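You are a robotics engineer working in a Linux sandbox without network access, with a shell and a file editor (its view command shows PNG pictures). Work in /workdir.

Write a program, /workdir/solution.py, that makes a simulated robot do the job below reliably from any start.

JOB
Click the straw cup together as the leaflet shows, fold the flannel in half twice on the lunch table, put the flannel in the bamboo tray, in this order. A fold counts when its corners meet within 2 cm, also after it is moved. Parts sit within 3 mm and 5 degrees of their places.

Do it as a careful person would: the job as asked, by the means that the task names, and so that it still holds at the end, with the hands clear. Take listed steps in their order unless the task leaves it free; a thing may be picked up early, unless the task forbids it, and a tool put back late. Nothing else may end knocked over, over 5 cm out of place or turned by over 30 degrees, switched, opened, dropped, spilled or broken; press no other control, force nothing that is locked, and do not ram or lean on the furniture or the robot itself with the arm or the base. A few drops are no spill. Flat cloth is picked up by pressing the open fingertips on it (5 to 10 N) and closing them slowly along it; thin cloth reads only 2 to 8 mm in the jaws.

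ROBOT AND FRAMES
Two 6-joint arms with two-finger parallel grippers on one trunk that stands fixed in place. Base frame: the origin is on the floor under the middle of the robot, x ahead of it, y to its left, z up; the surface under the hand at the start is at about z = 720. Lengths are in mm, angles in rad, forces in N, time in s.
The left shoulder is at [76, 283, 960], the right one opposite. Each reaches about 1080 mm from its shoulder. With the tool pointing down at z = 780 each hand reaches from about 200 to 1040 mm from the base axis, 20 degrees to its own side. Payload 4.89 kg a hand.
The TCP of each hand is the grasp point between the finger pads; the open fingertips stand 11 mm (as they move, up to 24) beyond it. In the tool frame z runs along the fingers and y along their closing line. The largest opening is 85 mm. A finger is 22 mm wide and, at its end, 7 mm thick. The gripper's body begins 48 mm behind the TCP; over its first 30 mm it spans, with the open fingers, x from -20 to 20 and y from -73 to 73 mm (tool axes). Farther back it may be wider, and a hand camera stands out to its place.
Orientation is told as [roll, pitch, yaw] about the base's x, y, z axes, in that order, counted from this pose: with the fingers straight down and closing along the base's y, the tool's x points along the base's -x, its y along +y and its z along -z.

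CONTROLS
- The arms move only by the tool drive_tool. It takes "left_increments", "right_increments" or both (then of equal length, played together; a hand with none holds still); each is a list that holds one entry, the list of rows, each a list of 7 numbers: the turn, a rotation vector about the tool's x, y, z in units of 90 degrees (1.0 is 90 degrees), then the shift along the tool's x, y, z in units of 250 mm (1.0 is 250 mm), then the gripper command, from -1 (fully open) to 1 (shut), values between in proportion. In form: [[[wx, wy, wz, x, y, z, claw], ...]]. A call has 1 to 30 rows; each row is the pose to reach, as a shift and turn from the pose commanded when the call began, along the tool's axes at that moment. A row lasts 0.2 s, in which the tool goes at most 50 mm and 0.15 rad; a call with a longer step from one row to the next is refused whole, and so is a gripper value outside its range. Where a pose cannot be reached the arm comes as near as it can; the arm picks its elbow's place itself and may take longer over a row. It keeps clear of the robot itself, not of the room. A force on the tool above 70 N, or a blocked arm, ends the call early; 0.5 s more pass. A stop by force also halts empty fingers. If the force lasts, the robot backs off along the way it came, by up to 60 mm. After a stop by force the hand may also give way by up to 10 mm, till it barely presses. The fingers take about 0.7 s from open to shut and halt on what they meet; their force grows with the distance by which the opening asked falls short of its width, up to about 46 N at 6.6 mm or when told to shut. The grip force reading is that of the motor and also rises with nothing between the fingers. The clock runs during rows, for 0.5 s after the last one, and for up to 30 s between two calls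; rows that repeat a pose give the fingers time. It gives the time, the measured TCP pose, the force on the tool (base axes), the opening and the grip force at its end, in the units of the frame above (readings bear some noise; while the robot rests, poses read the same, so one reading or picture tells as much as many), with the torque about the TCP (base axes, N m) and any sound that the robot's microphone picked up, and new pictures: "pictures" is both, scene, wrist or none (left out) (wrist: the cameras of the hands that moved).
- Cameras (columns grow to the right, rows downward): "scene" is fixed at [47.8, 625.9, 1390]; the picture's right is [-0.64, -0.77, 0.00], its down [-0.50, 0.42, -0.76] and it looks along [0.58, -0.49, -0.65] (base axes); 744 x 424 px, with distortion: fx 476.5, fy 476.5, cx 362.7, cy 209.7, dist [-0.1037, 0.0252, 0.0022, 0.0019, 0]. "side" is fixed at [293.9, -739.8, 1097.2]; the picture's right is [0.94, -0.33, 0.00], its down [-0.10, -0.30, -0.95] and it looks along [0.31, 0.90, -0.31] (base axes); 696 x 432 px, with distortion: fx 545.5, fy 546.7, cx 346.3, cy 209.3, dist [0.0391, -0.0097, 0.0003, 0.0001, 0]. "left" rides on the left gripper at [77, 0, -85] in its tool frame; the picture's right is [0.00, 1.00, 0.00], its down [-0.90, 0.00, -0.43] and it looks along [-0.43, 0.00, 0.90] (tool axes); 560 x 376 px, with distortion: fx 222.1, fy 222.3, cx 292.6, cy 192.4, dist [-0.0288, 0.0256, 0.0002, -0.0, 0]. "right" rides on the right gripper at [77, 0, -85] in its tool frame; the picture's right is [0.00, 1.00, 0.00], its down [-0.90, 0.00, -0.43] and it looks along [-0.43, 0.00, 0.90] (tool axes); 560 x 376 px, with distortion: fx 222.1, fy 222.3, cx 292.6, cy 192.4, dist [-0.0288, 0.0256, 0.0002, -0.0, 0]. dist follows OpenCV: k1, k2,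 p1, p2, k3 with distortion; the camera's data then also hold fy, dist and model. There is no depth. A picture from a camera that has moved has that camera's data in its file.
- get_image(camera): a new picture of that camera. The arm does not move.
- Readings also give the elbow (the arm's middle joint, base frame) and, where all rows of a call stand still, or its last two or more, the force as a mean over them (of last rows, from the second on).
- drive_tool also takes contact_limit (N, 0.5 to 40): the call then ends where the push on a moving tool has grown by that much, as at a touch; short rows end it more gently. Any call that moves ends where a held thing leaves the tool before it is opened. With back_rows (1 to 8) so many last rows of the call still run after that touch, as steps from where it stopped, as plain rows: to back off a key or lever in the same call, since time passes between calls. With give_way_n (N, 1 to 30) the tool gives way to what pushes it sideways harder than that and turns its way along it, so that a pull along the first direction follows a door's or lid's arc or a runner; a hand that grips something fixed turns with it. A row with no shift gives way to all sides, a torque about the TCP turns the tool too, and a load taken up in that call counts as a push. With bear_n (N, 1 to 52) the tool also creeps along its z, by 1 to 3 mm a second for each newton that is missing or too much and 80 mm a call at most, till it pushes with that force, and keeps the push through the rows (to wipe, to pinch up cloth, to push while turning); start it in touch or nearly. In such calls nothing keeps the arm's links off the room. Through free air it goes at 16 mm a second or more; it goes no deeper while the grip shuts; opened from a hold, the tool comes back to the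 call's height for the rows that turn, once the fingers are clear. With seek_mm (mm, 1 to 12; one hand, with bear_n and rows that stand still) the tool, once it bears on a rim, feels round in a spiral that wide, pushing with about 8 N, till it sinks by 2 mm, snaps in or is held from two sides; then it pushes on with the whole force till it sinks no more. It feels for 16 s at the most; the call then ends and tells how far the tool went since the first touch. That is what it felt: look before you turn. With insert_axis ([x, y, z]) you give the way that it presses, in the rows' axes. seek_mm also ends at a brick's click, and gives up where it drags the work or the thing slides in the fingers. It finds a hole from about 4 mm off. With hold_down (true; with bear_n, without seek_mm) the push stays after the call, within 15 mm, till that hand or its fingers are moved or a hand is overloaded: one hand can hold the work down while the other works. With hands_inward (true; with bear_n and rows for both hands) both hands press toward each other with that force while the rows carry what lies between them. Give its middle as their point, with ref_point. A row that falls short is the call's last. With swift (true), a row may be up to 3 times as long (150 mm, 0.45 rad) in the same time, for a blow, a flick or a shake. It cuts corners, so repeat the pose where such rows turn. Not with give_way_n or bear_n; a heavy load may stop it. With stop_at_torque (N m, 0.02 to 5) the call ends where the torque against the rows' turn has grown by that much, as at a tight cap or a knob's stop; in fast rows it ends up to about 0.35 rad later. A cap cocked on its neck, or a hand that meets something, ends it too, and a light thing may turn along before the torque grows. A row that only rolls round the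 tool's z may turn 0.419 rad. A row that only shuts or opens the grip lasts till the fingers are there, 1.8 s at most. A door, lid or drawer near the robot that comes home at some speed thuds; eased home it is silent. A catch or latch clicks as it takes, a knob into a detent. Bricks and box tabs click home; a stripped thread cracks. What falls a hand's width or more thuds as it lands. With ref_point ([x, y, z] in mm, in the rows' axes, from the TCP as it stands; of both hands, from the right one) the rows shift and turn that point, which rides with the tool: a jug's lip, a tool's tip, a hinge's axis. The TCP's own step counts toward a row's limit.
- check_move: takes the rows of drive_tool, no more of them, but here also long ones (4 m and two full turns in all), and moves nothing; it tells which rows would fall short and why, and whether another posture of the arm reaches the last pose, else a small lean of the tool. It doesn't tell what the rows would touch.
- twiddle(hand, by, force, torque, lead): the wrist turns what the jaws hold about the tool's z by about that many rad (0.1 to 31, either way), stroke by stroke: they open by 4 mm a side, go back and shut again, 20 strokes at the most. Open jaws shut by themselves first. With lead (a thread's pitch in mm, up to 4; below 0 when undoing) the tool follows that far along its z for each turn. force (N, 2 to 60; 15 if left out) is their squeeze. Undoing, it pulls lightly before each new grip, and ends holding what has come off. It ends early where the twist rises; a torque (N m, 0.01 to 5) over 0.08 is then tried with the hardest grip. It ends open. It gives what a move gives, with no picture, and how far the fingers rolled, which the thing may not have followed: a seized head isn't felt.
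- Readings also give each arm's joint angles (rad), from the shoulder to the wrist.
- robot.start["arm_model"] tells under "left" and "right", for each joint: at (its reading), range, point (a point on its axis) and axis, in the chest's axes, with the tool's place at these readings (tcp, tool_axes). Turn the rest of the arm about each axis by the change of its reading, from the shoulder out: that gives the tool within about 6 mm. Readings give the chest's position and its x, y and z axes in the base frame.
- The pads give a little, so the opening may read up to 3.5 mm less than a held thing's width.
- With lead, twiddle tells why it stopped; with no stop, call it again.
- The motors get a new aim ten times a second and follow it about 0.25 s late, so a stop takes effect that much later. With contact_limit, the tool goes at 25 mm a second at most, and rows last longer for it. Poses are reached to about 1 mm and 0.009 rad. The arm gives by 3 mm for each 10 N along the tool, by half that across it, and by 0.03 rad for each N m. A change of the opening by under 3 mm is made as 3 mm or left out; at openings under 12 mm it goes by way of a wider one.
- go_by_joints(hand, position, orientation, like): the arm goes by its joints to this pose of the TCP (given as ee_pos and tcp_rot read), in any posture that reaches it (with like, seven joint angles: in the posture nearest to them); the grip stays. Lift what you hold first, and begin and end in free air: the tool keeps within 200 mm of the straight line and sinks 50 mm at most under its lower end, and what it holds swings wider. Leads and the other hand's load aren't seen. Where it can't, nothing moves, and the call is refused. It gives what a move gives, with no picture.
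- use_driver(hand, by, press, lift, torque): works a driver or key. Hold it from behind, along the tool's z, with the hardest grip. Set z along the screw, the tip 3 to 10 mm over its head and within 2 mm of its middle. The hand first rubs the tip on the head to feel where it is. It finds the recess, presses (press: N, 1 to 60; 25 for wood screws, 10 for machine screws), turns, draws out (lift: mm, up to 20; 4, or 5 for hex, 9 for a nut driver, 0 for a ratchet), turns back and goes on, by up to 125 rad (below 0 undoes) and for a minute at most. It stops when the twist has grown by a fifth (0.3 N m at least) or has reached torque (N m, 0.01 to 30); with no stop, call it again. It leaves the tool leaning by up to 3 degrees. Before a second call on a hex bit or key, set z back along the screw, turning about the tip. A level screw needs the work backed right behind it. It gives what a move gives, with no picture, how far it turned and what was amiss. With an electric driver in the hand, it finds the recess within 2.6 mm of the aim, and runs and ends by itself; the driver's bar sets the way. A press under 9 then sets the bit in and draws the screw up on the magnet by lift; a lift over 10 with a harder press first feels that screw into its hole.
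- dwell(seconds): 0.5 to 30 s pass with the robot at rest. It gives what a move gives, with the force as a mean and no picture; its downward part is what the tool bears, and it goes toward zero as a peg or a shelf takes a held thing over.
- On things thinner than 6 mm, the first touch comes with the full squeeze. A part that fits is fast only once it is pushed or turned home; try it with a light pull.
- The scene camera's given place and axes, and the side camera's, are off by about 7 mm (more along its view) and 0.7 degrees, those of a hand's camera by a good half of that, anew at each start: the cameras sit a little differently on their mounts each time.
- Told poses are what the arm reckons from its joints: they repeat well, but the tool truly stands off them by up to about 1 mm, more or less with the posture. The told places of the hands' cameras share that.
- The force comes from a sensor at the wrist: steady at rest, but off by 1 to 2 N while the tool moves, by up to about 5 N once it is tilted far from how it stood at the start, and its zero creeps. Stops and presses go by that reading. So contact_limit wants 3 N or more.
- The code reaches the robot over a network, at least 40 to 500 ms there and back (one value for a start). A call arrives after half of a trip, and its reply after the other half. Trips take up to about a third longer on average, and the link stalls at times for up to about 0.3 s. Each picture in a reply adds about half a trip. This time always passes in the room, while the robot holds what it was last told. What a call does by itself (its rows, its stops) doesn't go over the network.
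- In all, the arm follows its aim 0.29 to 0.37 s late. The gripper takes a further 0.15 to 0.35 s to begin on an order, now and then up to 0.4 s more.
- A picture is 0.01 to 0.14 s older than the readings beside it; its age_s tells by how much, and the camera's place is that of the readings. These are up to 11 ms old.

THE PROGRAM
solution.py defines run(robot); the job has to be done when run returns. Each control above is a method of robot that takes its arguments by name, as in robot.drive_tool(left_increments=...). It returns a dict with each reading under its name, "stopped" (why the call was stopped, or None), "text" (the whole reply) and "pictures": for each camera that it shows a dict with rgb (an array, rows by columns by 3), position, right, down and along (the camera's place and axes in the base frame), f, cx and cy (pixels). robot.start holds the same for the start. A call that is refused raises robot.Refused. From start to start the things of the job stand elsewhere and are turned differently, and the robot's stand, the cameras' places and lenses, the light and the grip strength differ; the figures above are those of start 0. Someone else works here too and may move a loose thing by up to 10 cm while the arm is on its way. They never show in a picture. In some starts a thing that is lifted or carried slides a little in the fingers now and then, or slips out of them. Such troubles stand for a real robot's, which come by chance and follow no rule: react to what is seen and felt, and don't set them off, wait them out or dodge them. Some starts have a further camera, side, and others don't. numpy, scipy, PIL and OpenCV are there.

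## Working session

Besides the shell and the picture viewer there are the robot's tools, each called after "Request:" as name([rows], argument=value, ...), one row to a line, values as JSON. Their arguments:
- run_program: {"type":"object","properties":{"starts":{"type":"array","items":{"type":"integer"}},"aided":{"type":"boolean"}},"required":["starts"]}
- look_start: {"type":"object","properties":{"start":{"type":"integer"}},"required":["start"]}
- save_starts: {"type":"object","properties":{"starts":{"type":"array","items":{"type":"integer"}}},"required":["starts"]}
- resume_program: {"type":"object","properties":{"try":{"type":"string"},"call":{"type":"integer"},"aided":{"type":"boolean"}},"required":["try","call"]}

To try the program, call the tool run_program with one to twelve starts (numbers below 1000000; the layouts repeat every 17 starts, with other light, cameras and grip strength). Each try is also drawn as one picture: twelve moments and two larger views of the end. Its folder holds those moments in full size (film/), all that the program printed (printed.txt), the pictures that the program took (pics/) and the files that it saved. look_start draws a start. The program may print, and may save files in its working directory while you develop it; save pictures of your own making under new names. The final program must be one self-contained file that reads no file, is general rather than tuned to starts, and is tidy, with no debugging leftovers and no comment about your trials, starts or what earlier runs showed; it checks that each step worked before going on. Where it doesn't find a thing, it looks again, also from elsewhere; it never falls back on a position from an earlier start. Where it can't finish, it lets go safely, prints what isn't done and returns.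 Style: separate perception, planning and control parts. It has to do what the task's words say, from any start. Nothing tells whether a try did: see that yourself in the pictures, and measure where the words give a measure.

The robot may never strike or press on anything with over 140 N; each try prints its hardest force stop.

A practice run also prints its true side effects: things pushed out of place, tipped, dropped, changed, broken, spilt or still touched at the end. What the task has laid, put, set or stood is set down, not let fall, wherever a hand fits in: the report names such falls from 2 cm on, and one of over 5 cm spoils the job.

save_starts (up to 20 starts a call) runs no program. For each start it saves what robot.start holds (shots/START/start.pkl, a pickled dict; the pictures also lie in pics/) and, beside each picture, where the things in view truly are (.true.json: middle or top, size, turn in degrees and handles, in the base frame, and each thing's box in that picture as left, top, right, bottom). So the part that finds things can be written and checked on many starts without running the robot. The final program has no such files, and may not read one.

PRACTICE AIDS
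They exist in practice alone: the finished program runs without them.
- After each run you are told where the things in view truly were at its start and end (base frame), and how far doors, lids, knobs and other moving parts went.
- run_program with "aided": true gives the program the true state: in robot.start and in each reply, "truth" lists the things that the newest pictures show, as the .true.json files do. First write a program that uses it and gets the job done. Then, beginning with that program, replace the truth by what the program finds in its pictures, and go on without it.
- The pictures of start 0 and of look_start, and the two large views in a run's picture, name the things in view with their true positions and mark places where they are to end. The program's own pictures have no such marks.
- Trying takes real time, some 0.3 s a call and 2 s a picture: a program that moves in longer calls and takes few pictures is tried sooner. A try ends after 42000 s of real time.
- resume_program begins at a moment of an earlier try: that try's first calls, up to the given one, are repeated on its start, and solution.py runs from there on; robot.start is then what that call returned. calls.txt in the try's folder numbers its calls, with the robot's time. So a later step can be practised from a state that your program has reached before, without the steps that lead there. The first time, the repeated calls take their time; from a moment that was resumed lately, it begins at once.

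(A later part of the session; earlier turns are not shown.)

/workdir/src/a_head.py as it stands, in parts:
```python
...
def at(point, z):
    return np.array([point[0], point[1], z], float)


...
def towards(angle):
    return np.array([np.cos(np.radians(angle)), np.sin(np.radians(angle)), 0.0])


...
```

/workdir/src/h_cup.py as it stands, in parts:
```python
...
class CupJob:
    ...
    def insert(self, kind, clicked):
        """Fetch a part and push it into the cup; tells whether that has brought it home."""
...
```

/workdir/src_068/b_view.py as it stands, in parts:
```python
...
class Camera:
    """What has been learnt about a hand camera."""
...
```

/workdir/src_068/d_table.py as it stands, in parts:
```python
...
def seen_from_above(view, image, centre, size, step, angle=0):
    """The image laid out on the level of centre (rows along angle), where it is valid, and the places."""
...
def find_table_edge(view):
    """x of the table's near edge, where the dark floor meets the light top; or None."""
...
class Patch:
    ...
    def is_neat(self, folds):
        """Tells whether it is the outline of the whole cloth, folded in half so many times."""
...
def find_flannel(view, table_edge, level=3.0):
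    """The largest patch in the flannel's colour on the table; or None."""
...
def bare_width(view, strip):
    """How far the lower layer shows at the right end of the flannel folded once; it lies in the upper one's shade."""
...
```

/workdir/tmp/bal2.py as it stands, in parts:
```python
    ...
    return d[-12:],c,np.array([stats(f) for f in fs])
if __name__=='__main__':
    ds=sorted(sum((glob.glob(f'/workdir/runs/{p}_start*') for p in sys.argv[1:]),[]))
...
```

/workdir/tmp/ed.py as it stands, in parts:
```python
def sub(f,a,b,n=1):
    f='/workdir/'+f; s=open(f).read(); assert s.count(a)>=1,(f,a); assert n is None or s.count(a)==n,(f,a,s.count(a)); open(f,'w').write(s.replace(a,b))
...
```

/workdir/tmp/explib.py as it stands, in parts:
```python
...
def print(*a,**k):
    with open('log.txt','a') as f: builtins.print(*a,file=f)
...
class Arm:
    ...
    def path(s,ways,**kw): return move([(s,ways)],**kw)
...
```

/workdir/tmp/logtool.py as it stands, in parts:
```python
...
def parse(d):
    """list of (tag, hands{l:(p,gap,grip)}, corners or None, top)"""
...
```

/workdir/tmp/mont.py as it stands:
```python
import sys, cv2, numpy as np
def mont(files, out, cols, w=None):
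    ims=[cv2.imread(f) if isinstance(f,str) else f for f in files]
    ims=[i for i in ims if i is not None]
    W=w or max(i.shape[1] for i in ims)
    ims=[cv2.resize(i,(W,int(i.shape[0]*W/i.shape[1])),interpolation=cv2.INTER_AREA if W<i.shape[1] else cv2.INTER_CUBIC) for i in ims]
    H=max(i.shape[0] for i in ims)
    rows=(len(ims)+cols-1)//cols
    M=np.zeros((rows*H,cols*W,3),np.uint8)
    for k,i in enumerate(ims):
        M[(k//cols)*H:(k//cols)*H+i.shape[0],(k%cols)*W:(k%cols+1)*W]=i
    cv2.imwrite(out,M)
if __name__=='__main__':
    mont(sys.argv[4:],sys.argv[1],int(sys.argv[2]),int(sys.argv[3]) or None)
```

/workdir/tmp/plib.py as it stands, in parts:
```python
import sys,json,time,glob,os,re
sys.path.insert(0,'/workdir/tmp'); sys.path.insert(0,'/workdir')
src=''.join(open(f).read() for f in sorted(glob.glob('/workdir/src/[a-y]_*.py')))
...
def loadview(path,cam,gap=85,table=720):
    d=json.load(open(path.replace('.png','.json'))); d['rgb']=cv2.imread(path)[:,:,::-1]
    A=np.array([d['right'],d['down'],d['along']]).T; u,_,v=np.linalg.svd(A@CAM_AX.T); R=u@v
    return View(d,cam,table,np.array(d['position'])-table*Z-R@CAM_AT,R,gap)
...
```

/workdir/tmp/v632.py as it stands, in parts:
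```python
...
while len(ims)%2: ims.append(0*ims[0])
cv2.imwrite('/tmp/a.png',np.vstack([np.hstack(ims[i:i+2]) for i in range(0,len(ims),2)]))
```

View /tmp/s653.png

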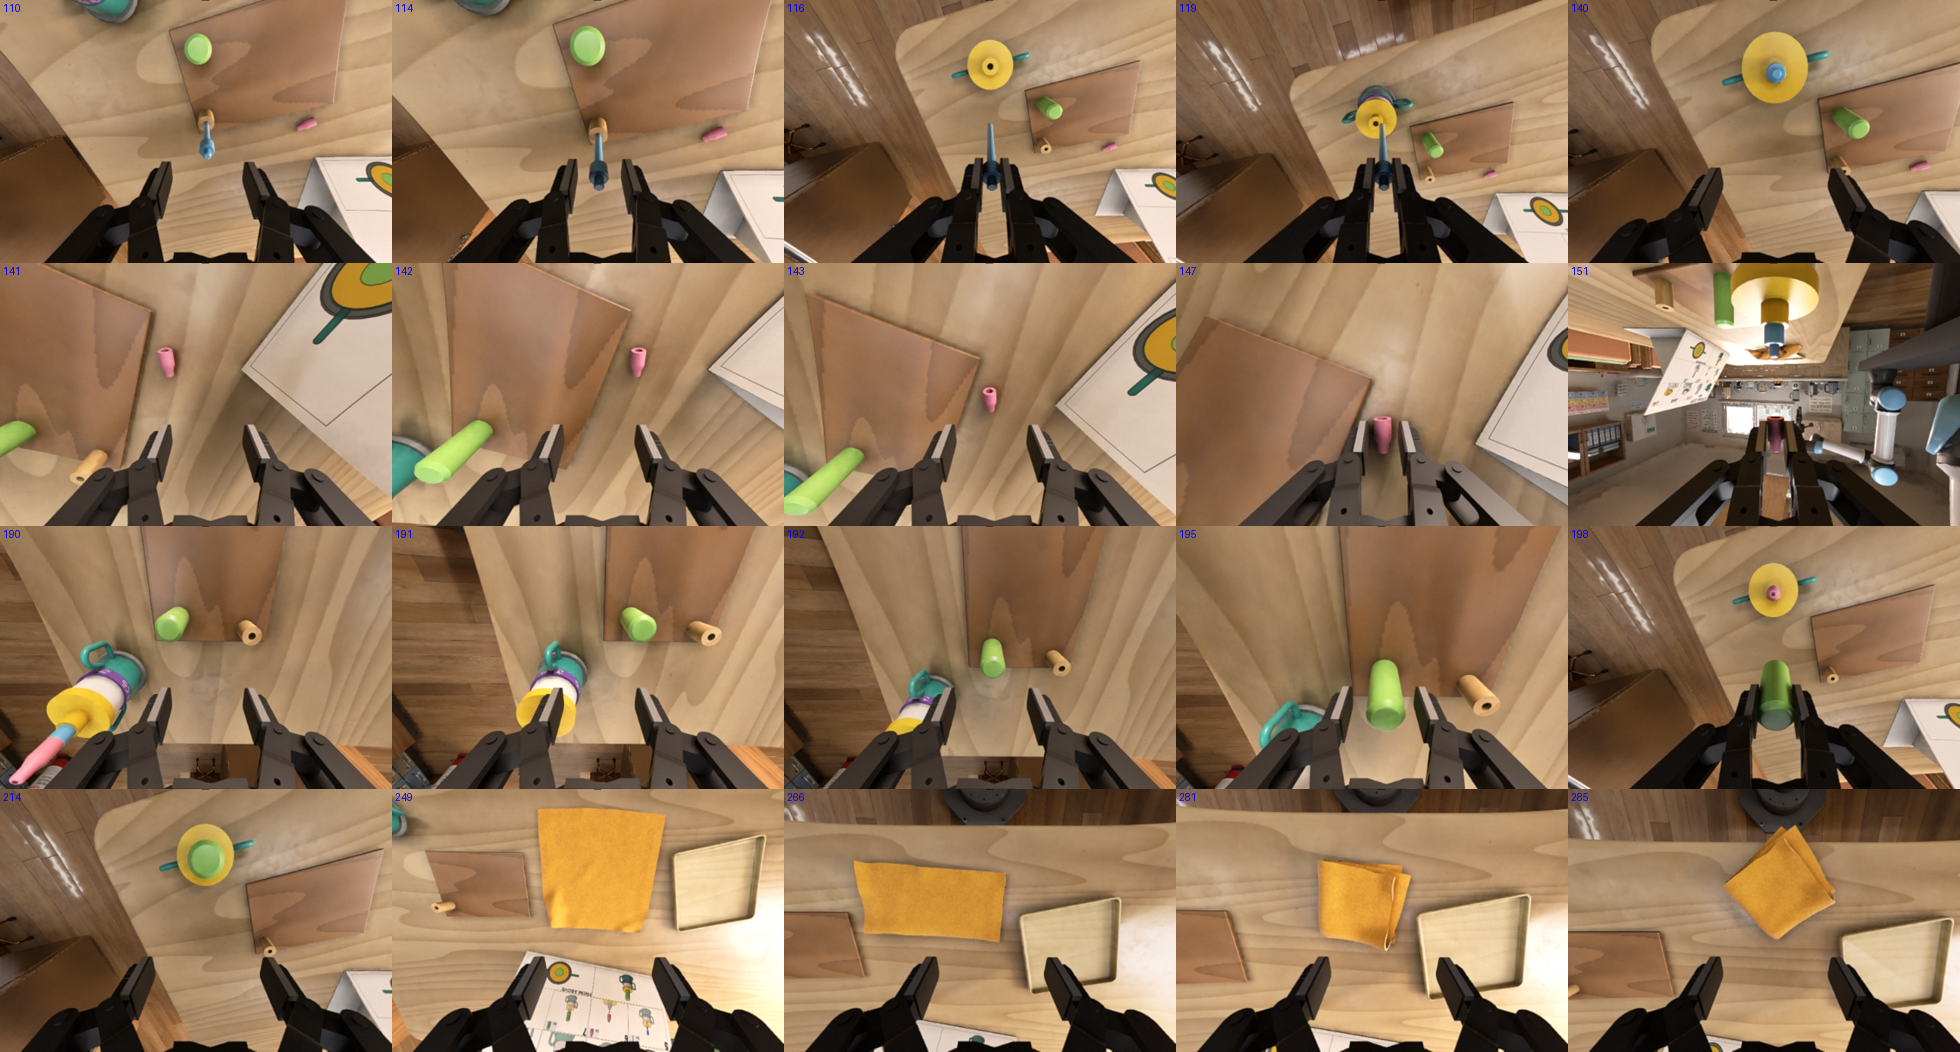

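```bash
cd /workdir && cat > tmp/bare70.py <<'EOF'
import sys; sys.path.insert(0,'/workdir/tmp')
from plib import *
import itertools, pickle
from multiprocessing import Pool
D={ # run: middle, tray turn, corners
'067_start631':([560,321],-93,[[632,383,728],[633,379,748],[636,380,742],[634,387,738]]),
'068_start636':([643,200],-78,[[698,285,728],[696,276,746],[695,285,739],[697,274,734]]),
'068_start637':([712,445],-101,[[654,518,728],[658,526,750],[659,534,735],[656,521,734]]),
'068_start638':([544,278],-93,[[615,342,728],[612,348,749],[624,340,741],[615,345,734]]),
'068_start639':([638,347],-103,[[582,428,728],[580,417,746],[580,416,741],[580,427,737]]),
'068_start640':([720,343],-112,[[681,432,728],[685,434,749],[677,427,739],[683,430,735]]),
'068_start641':([582,452],-111,[[533,536,728],[533,534,749],[542,543,740],[534,540,740]]),
'068_start642':([533,380],-96,[[602,441,728],[601,447,749],[610,443,739],[600,445,733]]),
'068_start643':([583,308],-105,[[533,392,728],[540,390,754],[531,384,743],[537,390,741]]),
'068_start644':([607,410],-111,[[559,493,728],[557,496,750],[564,501,740],[557,496,734]]),
'068_start645':([654,331],-57,[[674,426,728],[671,425,747],[676,426,740],[674,424,734]]),
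'068_start646':([521,418],-70,[[562,501,728],[561,502,756],[559,505,740],[568,502,734]]),
'068_start647':([659,435],-86,[[716,510,728],[713,518,741],[723,507,737],[715,510,734]]),
'069_start642':([533,384],-96,[[608,441,728],[608,441,756],[610,442,740],[607,443,734]]),
'069_start638':([543,276],-93,[[615,338,728],[610,347,742],[624,332,738],[617,338,734]]),
'070_start648':([562,321],-93,[[630,387,728],[627,390,753],[623,393,740],[631,390,737]]),
'070_start649':([607,353],-65,[[637,443,728],[629,442,760],[641,447,740],[638,446,734]]),
'070_start650':([610,335],-60,[[630,431,728],[624,427,751],[637,433,740],[628,431,734]]),
'070_start651':([693,378],-86,[[747,452,728],[757,459,747],[764,453,736],[747,455,734]]),
'070_start652':([653,399],-83,[[702,481,728],[703,485,747],[718,473,731],[699,480,734]]),
'070_start653':([640,206],-78,[[694,290,728],[682,281,752],[709,281,740],[691,294,737]]),
'070_start654':([721,445],-101,[[662,521,728],[672,525,754],[669,529,739],[666,525,733]]),
'070_start655':([548,278],-93,[[613,349,728],[613,352,751],[623,347,738],[614,349,734]]),
'070_start656':([643,353],-103,[[594,434,728],[591,433,748],[594,439,741],[593,438,735]]),
'070_start657':([716,350],-112,[[686,439,728],[688,440,750],[680,432,740],[686,441,735]]),
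'070_start658':([580,438],-111,[[540,523,728],[534,524,749],[532,518,740],[539,524,738]]),
'070_start659':([537,382],-96,[[612,443,728],[602,451,747],[609,443,741],[612,443,735]])}
def one(k):
    m,t,c=D[k]; c=np.array(c,float)
    d=c[:,:2].mean(0)-m; h=np.degrees(np.arctan2(d[1],d[0]))
    a=min((t+90*j for j in range(-4,5)),key=lambda a:abs(a-(h-45)))
    u=towards(a)[:2]; v=np.array([-u[1],u[0]])
    r=np.array([[(p-c[0])[:2]@u,(p-c[0])[:2]@v] for p in c[1:]])
    mx=max(np.linalg.norm((a-b)[:2]) for a,b in itertools.combinations(c,2))
    fs=sorted(glob.glob(f'/workdir/runs/{k}/pics/*_right.png')); cam=Camera(); bs=[]; ims=[]
    if len(fs)<10: return k,[],r,mx,[]
    for f in fs[1:6]: loadview(f,cam)
    edge=find_table_edge(loadview(fs[2],cam))
    for f in fs[-6:]:
        vw=loadview(f,cam)
        try: p=find_flannel(vw,edge,5.)
        except Exception: p=None
        if p and p.is_neat(1):
            bs.append(float(bare_width(vw,p)))
            im=np.dstack([seen_from_above(vw,vw.rgb[...,j],at(p.centre,5),(190,330),.9)[0] for j in (2,1,0)])
            ims.append((im[::-1,::-1]*200).clip(0,255).astype(np.uint8))
    return k,bs,r,mx,ims
if __name__=='__main__':
    R=Pool(4).map(one,list(D)); R.sort(key=lambda x:x[1][-1] if x[1] else 99)
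    T=[]
    for k,bs,r,mx,ims in R:
        print(k,bs,'c1',r[0].round(),'c2',r[1].round(),'c3',r[2].round(),'c2-c1',(r[1]-r[0]).round(),'max %.1f'%mx)
        for b,im in zip(bs,ims):
            im=np.ascontiguousarray(im); cv2.putText(im,f'{k[1:3]}_{k[-3:]} b{b} m{mx:.0f}',(3,14),0,.5,(255,0,0),1); T.append(im)
    while len(T)%5: T.append(0*T[0])
    cv2.imwrite('/tmp/a.png',np.vstack([np.hstack(T[i:i+5]) for i in range(0,len(T),5)]))
EOF
timeout 400 python3 tmp/bare70.py; cat tmp/var.py
```

```text
070_start653 [3.0] c1 [-14.  -6.] c2 [ 13. -12.] c3 [-2.  5.] c2-c1 [26. -6.] max 27.0
068_start638 [4.5] c1 [-3.  6.] c2 [ 9. -2.] c3 [-0.  3.] c2-c1 [12. -7.] max 14.4
068_start644 [6.5] c1 [2. 3.] c2 [ 9. -2.] c3 [2. 3.] c2-c1 [ 7. -5.] max 9.4
070_start655 [6.5] c1 [-0.  3.] c2 [10. -1.] c3 [1. 0.] c2-c1 [10. -4.] max 11.2
070_start656 [6.5] c1 [-2.  3.] c2 [5. 1.] c3 [4. 2.] c2-c1 [ 7. -2.] max 6.7
070_start650 [9.0] c1 [-7. -0.] c2 [ 7. -2.] c3 [-2.  1.] c2-c1 [14. -1.] max 14.3
068_start639 [10.0] c1 [-11.  -1.] c2 [-12.  -1.] c3 [-1.  2.] c2-c1 [-1. -0.] max 12.2
068_start637 [11.0] c1 [ 9. -2.] c2 [17. -2.] c3 [ 3. -1.] c2-c1 [8. 1.] max 16.8
070_start652 [11.0] c1 [1. 4.] c2 [ 15. -10.] c3 [-3. -1.] c2-c1 [ 13. -14.] max 20.2
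068_start642 [12.5] c1 [-2.  6.] c2 [8. 3.] c3 [-2.  4.] c2-c1 [ 9. -3.] max 10.2
070_start658 [12.5] c1 [-1.  6.] c2 [-8.  6.] c3 [1. 1.] c2-c1 [-6. -0.] max 9.4
069_start638 [13.0] c1 [-5.  9.] c2 [ 9. -6.] c3 [2. 0.] c2-c1 [ 15. -14.] max 20.5
068_start645 [13.5] c1 [-3.  1.] c2 [ 2. -1.] c3 [-1. -2.] c2-c1 [ 5. -2.] max 5.1
068_start647 [13.5] c1 [-2.  8.] c2 [ 7. -3.] c3 [-1.  0.] c2-c1 [  9. -12.] max 14.9
069_start642 [13.5] c1 [0. 0.] c2 [2. 1.] c3 [-1.  2.] c2-c1 [2. 1.] max 3.2
067_start631 [14.0] c1 [ 1. -4.] c2 [ 4. -3.] c3 [2. 4.] c2-c1 [3. 1.] max 8.1
068_start636 [14.0] c1 [-4. -8.] c2 [-3.  1.] c3 [ -3. -11.] c2-c1 [1. 9.] max 11.2
070_start649 [14.0] c1 [-8.  2.] c2 [5. 2.] c3 [2. 2.] c2-c1 [13. -1.] max 13.0
070_start651 [14.5] c1 [10.  6.] c2 [17. -0.] c3 [0. 3.] c2-c1 [ 7. -6.] max 17.1
068_start640 [15.0] c1 [ 3. -3.] c2 [-6.  2.] c3 [-1. -3.] c2-c1 [-9.  5.] max 10.6
070_start654 [20.0, 15.0] c1 [ 6. -9.] c2 [ 9. -5.] c3 [ 5. -3.] c2-c1 [3. 4.] max 10.8
070_start657 [15.0] c1 [ 2. -1.] c2 [-9.  3.] c3 [2. 1.] c2-c1 [-10.   4.] max 11.3
070_start659 [15.0] c1 [-11.   7.] c2 [-3. -0.] c3 [0. 0.] c2-c1 [ 8. -7.] max 12.8
068_start646 [16.0] c1 [-1.  1.] c2 [-1.  5.] c3 [ 6. -1.] c2-c1 [-1.  4.] max 9.5
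070_start648 [16.0] c1 [-3.  3.] c2 [-7.  6.] c3 [1. 3.] c2-c1 [-4.  3.] max 9.2
068_start641 [16.5] c1 [-2. -1.] c2 [10. -6.] c3 [4. 0.] c2-c1 [12. -5.] max 12.7
068_start643 [17.5] c1 [-0. -7.] c2 [-8. -0.] c3 [-1. -4.] c2-c1 [-8.  7.] max 10.8
_CAP = 600
_PEEK = set()
def _variant(k):
    log('VAR', k, FIRST_FOLD_AIM, STROKE_FORCE)
```

View /tmp/a.png

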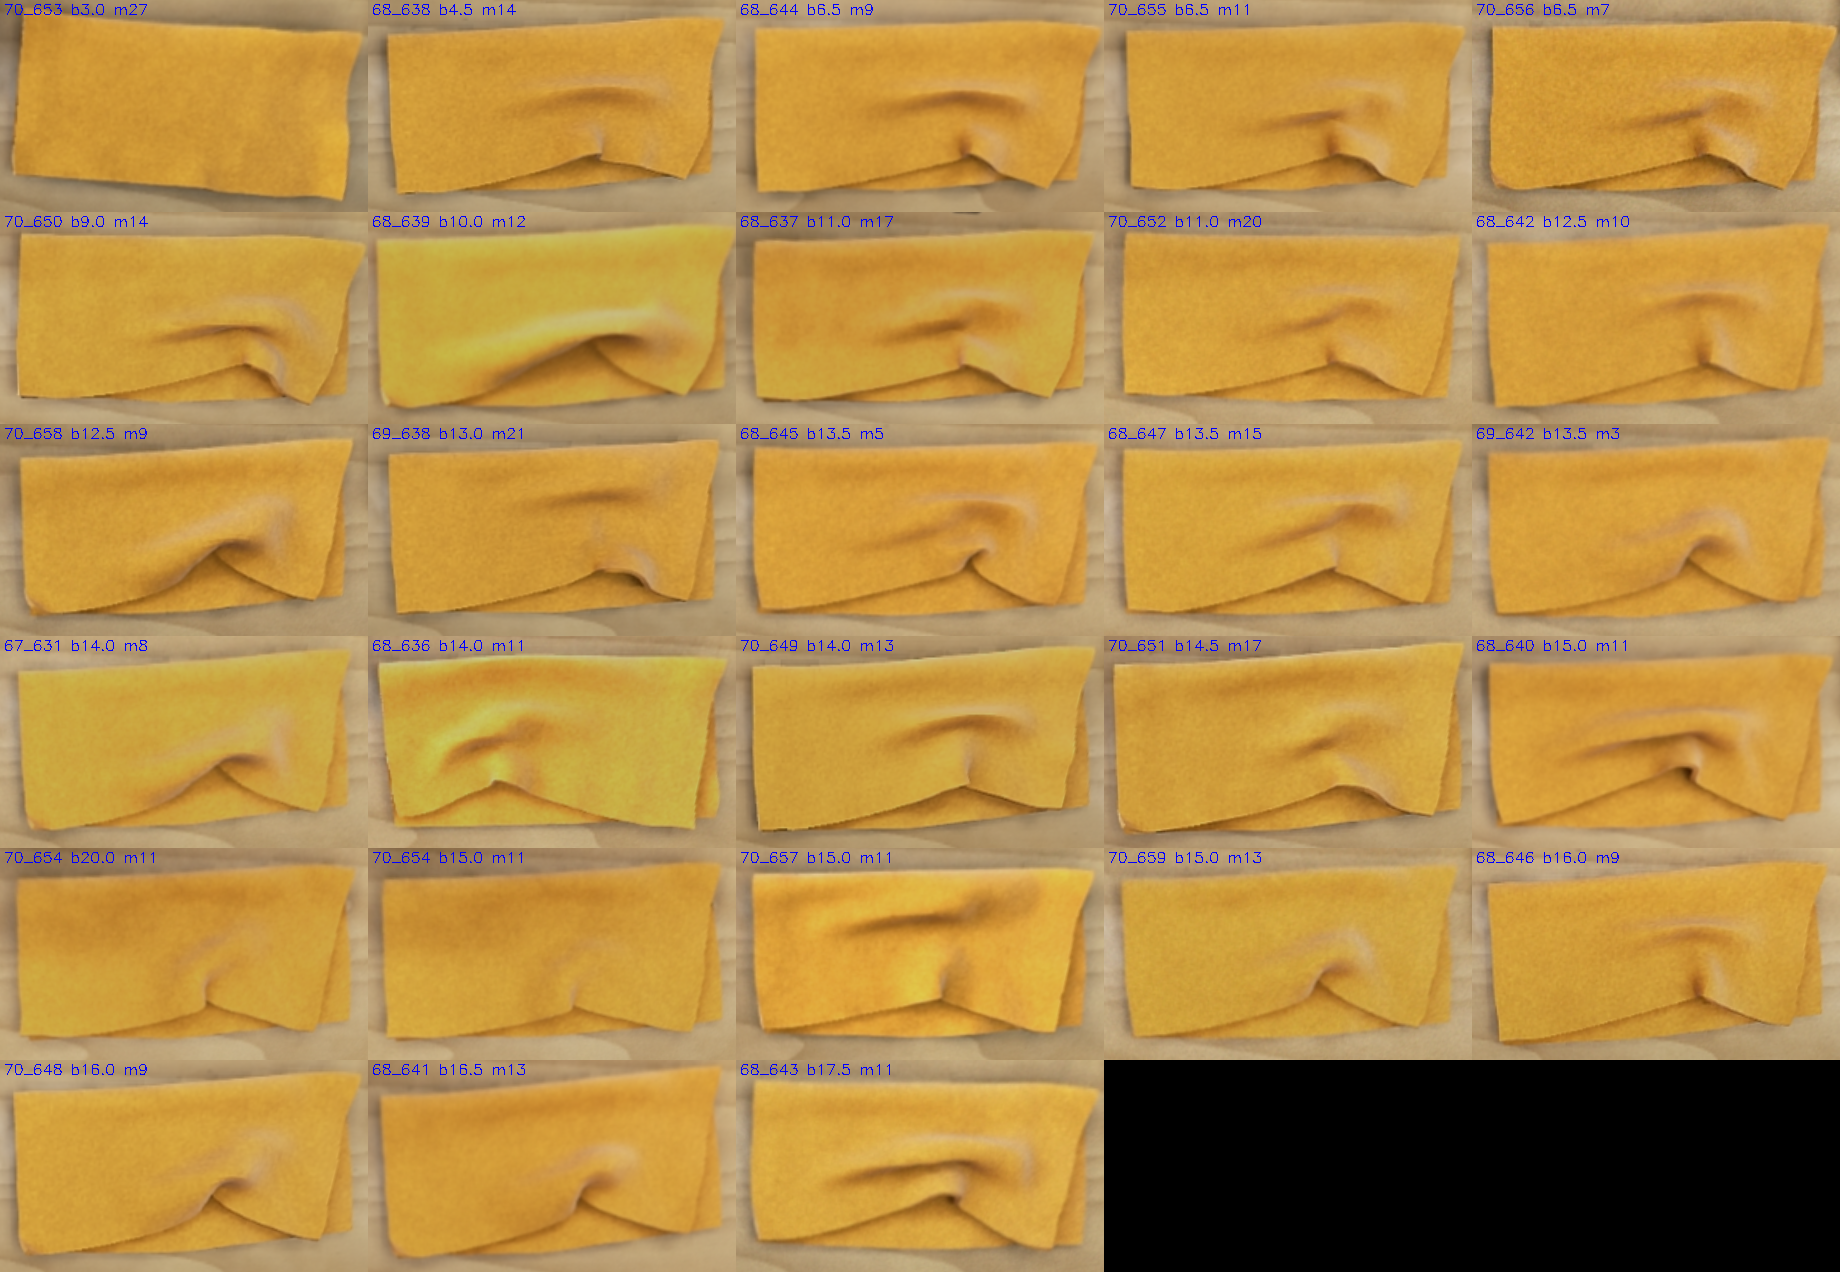

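```bash
cd /workdir && for b in 057 058 059 060 061 062 063; do d=$(ls -d runs/${b}_* 2>/dev/null | head -1); [ -n "$d" ] || continue; echo "=== $b $(grep -h '^FIRST_FOLD_AIM\|^STROKE_LOSS' $d/solution.py | cut -c1-70 | tr '\n' ' ') $(grep -h VAR runs/${b}_*/log.txt | cut -c1-80 | sort | uniq -c | head -4 | tr '\n' ';')"; timeout 100 python3 tmp/strk.py $b 2>&1 | cut -c1-190 | head -16; done
```

```text
=== 057  
Traceback (most recent call last):
  File "/workdir/tmp/strk.py", line 4, in <module>
    L=open(d+'/log.txt').read().split('\n'); st=None; out=[]; idx=None; S={}
      ~~~~^^^^^^^^^^^^^^
FileNotFoundError: [Errno 2] No such file or directory: '/workdir/runs/057_start616/log.txt'
=== 058 FIRST_FOLD_AIM = {1: (1.0, 10.0), -1: (9.0, 24.0)}  
442 
      =>
443 !! add: the straw catches on the rim !! add: the straw catches on the rim 
      =>
444 !! look_closely: the right hand does not reach !! reach_for: the right hand does not reach !! pick_up: the right hand does not reach !! add: the right hand does not reach !! look_closely
      =>
445 
      =>
446 
      =>
447 !! bring_over_cup: the band has slipped out of the fingers !! add: the band has slipped out of the fingers !! lower_into_cup: the straw has slipped out of the fingers !! add: the straw h
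      =>
448 
      =>
450 !! move_holder: the holder has slipped out of the fingers 
      =>
=== 059 FIRST_FOLD_AIM = {1: (1.0, 10.0), -1: (9.0, 24.0)}  
455 !! reach_for: the straw does not stay where it is seen !! pick_up: the straw does not stay where it is seen !! add: the straw does not stay where it is seen !! bring_over_cup: the straw 
      =>
456 !! move_holder: the holder has slipped out of the fingers !! bring_over_cup: the straw has slipped out of the fingers !! add: the straw has slipped out of the fingers !! bring_over_cup: 
      =>
457 
      =>
458 !! move_holder: the holder has slipped out of the fingers !! bring_over_cup: the straw has slipped out of the fingers !! add: the straw has slipped out of the fingers 
      =>
459 
      =>
460 !! bring_over_cup: the straw has slipped out of the fingers !! add: the straw has slipped out of the fingers 
      =>
461 
      =>
462 !! bring_over_cup: the band has slipped out of the fingers !! add: the band has slipped out of the fingers 
      =>
=== 060 FIRST_FOLD_AIM = {1: (1.0, 8.0), -1: (10.0, 26.0)}        1 VAR 0;      1 VAR 1;      1 VAR 10;      1 VAR 11;
467 8 FL[-6.  6.] FR[11. 35.] NRmoved[ 2. -3.] 
      => [-4.  6.  8. -2. -9. 11.] 21 [-2.  4. 16. -9.  7. 11.] 22
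468 9 FL[-16.   1.] FR[-3. 57.] NRmoved[-25.  -4.] 
      => [-15.   1. -11. -26. -11.  -4.] 29 [ -7.  -1.  -0. -29.   3.  -5.] 29
469 0 FL[-8. -3.] FR[ 8. 34.] NRmoved[7. 1.] 
      => [ -4.   0.   7. -11.  -5.  -3.] 16 [-1.  4.  8. -8.  2.  1.] 16
470 1 FL[-12.   3.] FR[13. 40.] NRmoved[ 2. -7.] 
      => [-12.   2.  10. -25.  -8.  -1.] 35 [ -8.   2.  16. -26.   2.   1.] 37
471 2 FL[-5. -2.] FR[ 5. 37.] NRmoved[1. 0.] 
      => [  1.   1.  -1.  -0. -10.   3.] 11 [ 3. -1.  3. -1.  3. -2.] 3
472 3 FL[1. 4.] FR[ 7. 36.] NRmoved[-1.  2.] 
      => [ 1.  5. -2. 19. -8. 14.] 19 [ 2.  3.  1. 19.  2. 12.] 19
473 4 FL[0. 0.] FR[ 8. 40.] NRmoved[2. 1.] 
      => [  1.   1.   6. -12.  -6.  -2.] 16 [ -0.   0.   5. -13.  -0.   0.] 14
474 5 FL[-3.  1.] FR[ 2. 34.] NRmoved[3. 0.] 
      => [-2.  1. -6.  4. -6. -1.] 7 [ 1.  3.  0.  4.  4. -7.] 11
=== 061 FIRST_FOLD_AIM = {1: (1.0, 8.0), -1: (10.0, 26.0)}        1 VAR 1 {1: (1.0, 8.0), -1: (10.0, 26.0)} 3.5;      1 VAR 11 {1: (1.0, 8.0), -1: (10.0, 26.0)} 3.5;      1 VAR 12 {1: (1.0, 8.0), -1: (10.0, 26.0)} 3.5;      1 VAR 13 {1: (1.0, 8.0), -1: (9.0, 40.0)} 6;
437 -1: (10.0, 26.0)} 3.5 FL[-8. -0.] FR[ 4. 38.] NRmoved[2. 1.] w17.0 
      => [ -2.   6.  -2.  -1. -10.   3.] 11 [-1.  3.  3. -3. -2.  3.] 8
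467 -1: (10.0, 26.0)} 3.5 FL[-3.  1.] FR[ 2. 36.] NRmoved[2. 0.] w16.0 
      => [-0.  1. -7.  2. -9.  1.] 9 [-1.  3. -4.  6. -4.  2.] 7
468 -1: (10.0, 26.0)} 3.5 FL[-12.  -3.] FR[ 1. 39.] NRmoved[ 2. -1.] w16.0 
      => [-9. -0. -5. -2. -9. -1.] 9 [-2.  1.  9. -3.  9.  0.] 12
470 -1: (10.0, 26.0)} 3.5 FL[-5. -4.] FR[ 8. 36.] NRmoved[ 3. -1.] w8.0 
      => [ -2.  -1.  -1.  -1. -11.  -2.] 11 [-3.  2. -2. -0. -4.  4.] 5
477 -1: (10.0, 26.0)} 3.5 FL[-2.  5.] FR[ 1. 42.] NRmoved[3. 1.] w16.0 
      => [-0.  4. -1.  3. -8.  4.] 9 [ 2.  1.  1.  4.  2. -3.] 7
479 -1: (9.0, 40.0)} 6 FL[0. 0.] FR[ 1. 51.] NRmoved[ 1. -1.] w24.0 
      STROKE F  !! stroke_out: the left hand does not reach !! fold_again: the left hand does not reach << lies_neatly  False FL[0. 0.] FR[ 1. 51.] NRmoved[0. 0.] w24.0 
      STROKE F  !! stroke_out: the left hand does not reach !! fold_again: the left hand does not reach << lies_neatly  False FL[0. 0.] FR[ 1. 51.] NRmoved[0. 0.] w24.5 
      STROKE F  !! stroke_out: the left hand does not reach !! fold_again: the left hand does not reach << lies_neatly  False FL[0. 0.] FR[ 1. 51.] NRmoved[0. 0.] w24.0 
      STROKE F  !! stroke_out: the left hand does not reach !! fold_again: the left hand does not reach << lies_neatly  False FL[0. 0.] FR[ 1. 51.] NRmoved[0. 0.] w24.5 
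      STROKE F  !! stroke_out: the left hand does not reach !! fold_again: the left hand does not reach << lies_neatly  False FL[0. 0.] FR[ 1. 51.] NRmoved[0. 0.] w24.5 
=== 062 FIRST_FOLD_AIM = {1: (1.0, 8.0), -1: (9.0, 23.0)}        1 VAR 10 {1: (1.0, 8.0), -1: (18.0, 36.0)} 3.5;      1 VAR 11 {1: (1.0, 8.0), -1: (18.0, 36.0)} 6;      1 VAR 12 {1: (1.0, 8.0), -1: (9.0, 42.0)} 3.5;      1 VAR 13 {1: (1.0, 8.0), -1: (9.0, 42.0)} 6;
479 -1: (18.0, 36.0)} 6 FL[-3. -3.] FR[11. 48.] NRmoved[ 1. -2.] w19.5 
      STROKE F [-1.5, -0.8, 3.1] [-1.0, 0.8, 1.8] FL[-3. -3.] FR[12. 48.] NRmoved[ 1. -5.] w19.5 
      STROKE F [-1.5, -0.4, 2.4] [-0.8, 1.9, 1.9] FL[-2. -4.] FR[13. 48.] NRmoved[ 2. -2.] w18.0 
      => [ -1.  -2.   5.  -9. -12.   6.] 23 [-2. -1.  6. -7. -3.  8.] 17
480 -1: (9.0, 42.0)} 3.5 FL[-26.  -1.] FR[ 1. 59.] NRmoved[ 5. -2.] w34.5 
      STROKE F [-0.3, -0.4, 2.0] [-1.0, 1.6, 1.5] FL[-24.   3.] FR[ 4. 51.] NRmoved[ 2. -4.] w24.5 
      STROKE F [0.0, -0.4, 2.1] [-0.5, 1.9, 1.7] FL[-24.   4.] FR[ 5. 43.] NRmoved[ 1. -3.] w18.0 
      => [-26.   5. -14.   4. -10.   6.] 27 [-23.   3.  -4.   2.  -0.   4.] 23
481 -1: (9.0, 42.0)} 6 FL[-6. -0.] FR[ 6. 55.] NRmoved[2. 1.] w17.5 
      => [ -4.   3.  -1. -14. -19.  13.] 32 [  1.   0.   1. -28.  -4.   5.] 33
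482 -1: (18.0, 36.0)} 3.5 FL[-6.  2.] FR[13. 47.] NRmoved[2. 0.] w20.5 
      STROKE F [-0.2, -0.9, 2.7] [0.3, 2.0, 2.9] FL[-6.  2.] FR[13. 47.] NRmoved[ 0. -6.] w20.0 
      STROKE F [0.4, -0.8, 2.8] [0.3, 2.3, 2.4] FL[-7.  3.] FR[15. 44.] NRmoved[ 1. -1.] w17.0 
      => [ -4.   4.   3.  -1. -13.   5.] 17 [-2.  5.  6.  1. -2.  4.] 9
483 -1: (18.0, 36.0)} 6 << lies_neatly  False FL[-5. -6.] FR[16. 36.] NRmoved[1. 2.] w17.5 
      => [ -5.  -5.   9.   1. -14.   1.] 23 [-5. -6. 12. -3.  1.  2.] 17
=== 063 FIRST_FOLD_AIM = {1: (1.0, 8.0), -1: (9.0, 23.0)} STROKE_LOSS = 5.0                               # by which it follows         1 VAR 0 {1: (1.0, 8.0), -1: (9.0, 23.0)} 3.5;      1 VAR 1 {1: (1.0, 8.0), -1: (9.0, 23.0)} 3.5;      1 VAR 15 {1: (1.0, 8.0), -1: (9.0, 23.0)} 3.5;      1 VAR 16 {1: (1.0, 8.0), -1: (9.0, 23.0)} 3.5;
491 -1: (9.0, 23.0)} 3.5 FL[-4.  1.] FR[ 4. 29.] NRmoved[1. 1.] w5.5 
      => [-2.  2. -5. 17. -6.  1.] 18 [-1.  0. -4. 18. 10. -1.] 23
492 -1: (9.0, 23.0)} 3.5 FL[-3. -3.] FR[ 1. 29.] NRmoved[3. 1.] w10.5 
      => [ -3.  -3.  -4.  -0. -11.   2.] 11 [-1.  0. -2.  2.  3. -1.] 7
493 -1: (9.0, 23.0)} 3.5 !! move_holder: the holder has slipped out of the fingers FL[-0.  2.] FR[ 4. 32.] NRmoved[2. 0.] w6.5 
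      => [ 1.  2. -4. 16. -4.  4.] 16 [ 4. -1. -2. 16. 13.  1.] 20
494 -1: (9.0, 23.0)} 3.5 FL[-1. -0.] FR[ 2. 30.] NRmoved[3. 1.] w10.0 
      => [ 2.  0. -3.  1. -5. -0.] 7 [ 5. -1.  1.  3. 10. -5.] 12
495 -1: (9.0, 23.0)} 3.5 FL[-10.  -1.] FR[ 3. 34.] NRmoved[ 1. -1.] w13.0 
      => [ -4.   2. -10.   7. -13.   4.] 13 [-1.  4. -5.  8. -1.  2.] 9
496 -1: (9.0, 23.0)} 3.5 FL[-5. -2.] FR[ 7. 39.] NRmoved[ 3. -4.] w11.0 
      => [-2. -0. -1. 11. -6.  3.] 11 [-1.  1. -1. 14.  4.  4.] 14
497 -1: (9.0, 23.0)} 3.5 FL[-1. -2.] FR[ 8. 32.] NRmoved[3. 3.] w5.5 
      => [ 0. -1. -3. 11. -8.  6.] 12 [ 2. -1.  1. 12.  9.  5.] 13
498 -1: (9.0, 23.0)} 3.5 FL[-7. -1.] FR[ 3. 34.] NRmoved[3. 1.] w15.0 
      => [ -1.   4.  -6.   7. -11.   7.] 13 [ 1.  2.  1.  4. -0.  3.] 4
grep: runs/057_*/log.txt: No such file or directory
```

```bash
cd /workdir/tmp && python3 -c "
from ed import sub
sub('src/a_head.py','-1: (9.5, 24.5)}','-1: (10.0, 25.3)}')" && cd .. && python3 tmp/build.py && cp solution.py tmp/clean_071.py.txt && diff tmp/clean_069.py.txt solution.py; python3 -c "import ast;ast.parse(open('/workdir/solution.py').read())"
```

```text
2193 lines
43c43
< FIRST_FOLD_AIM = {1: (1.0, 8.0), -1: (9.5, 24.5)}
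---
> FIRST_FOLD_AIM = {1: (1.0, 8.0), -1: (10.0, 25.3)}
```

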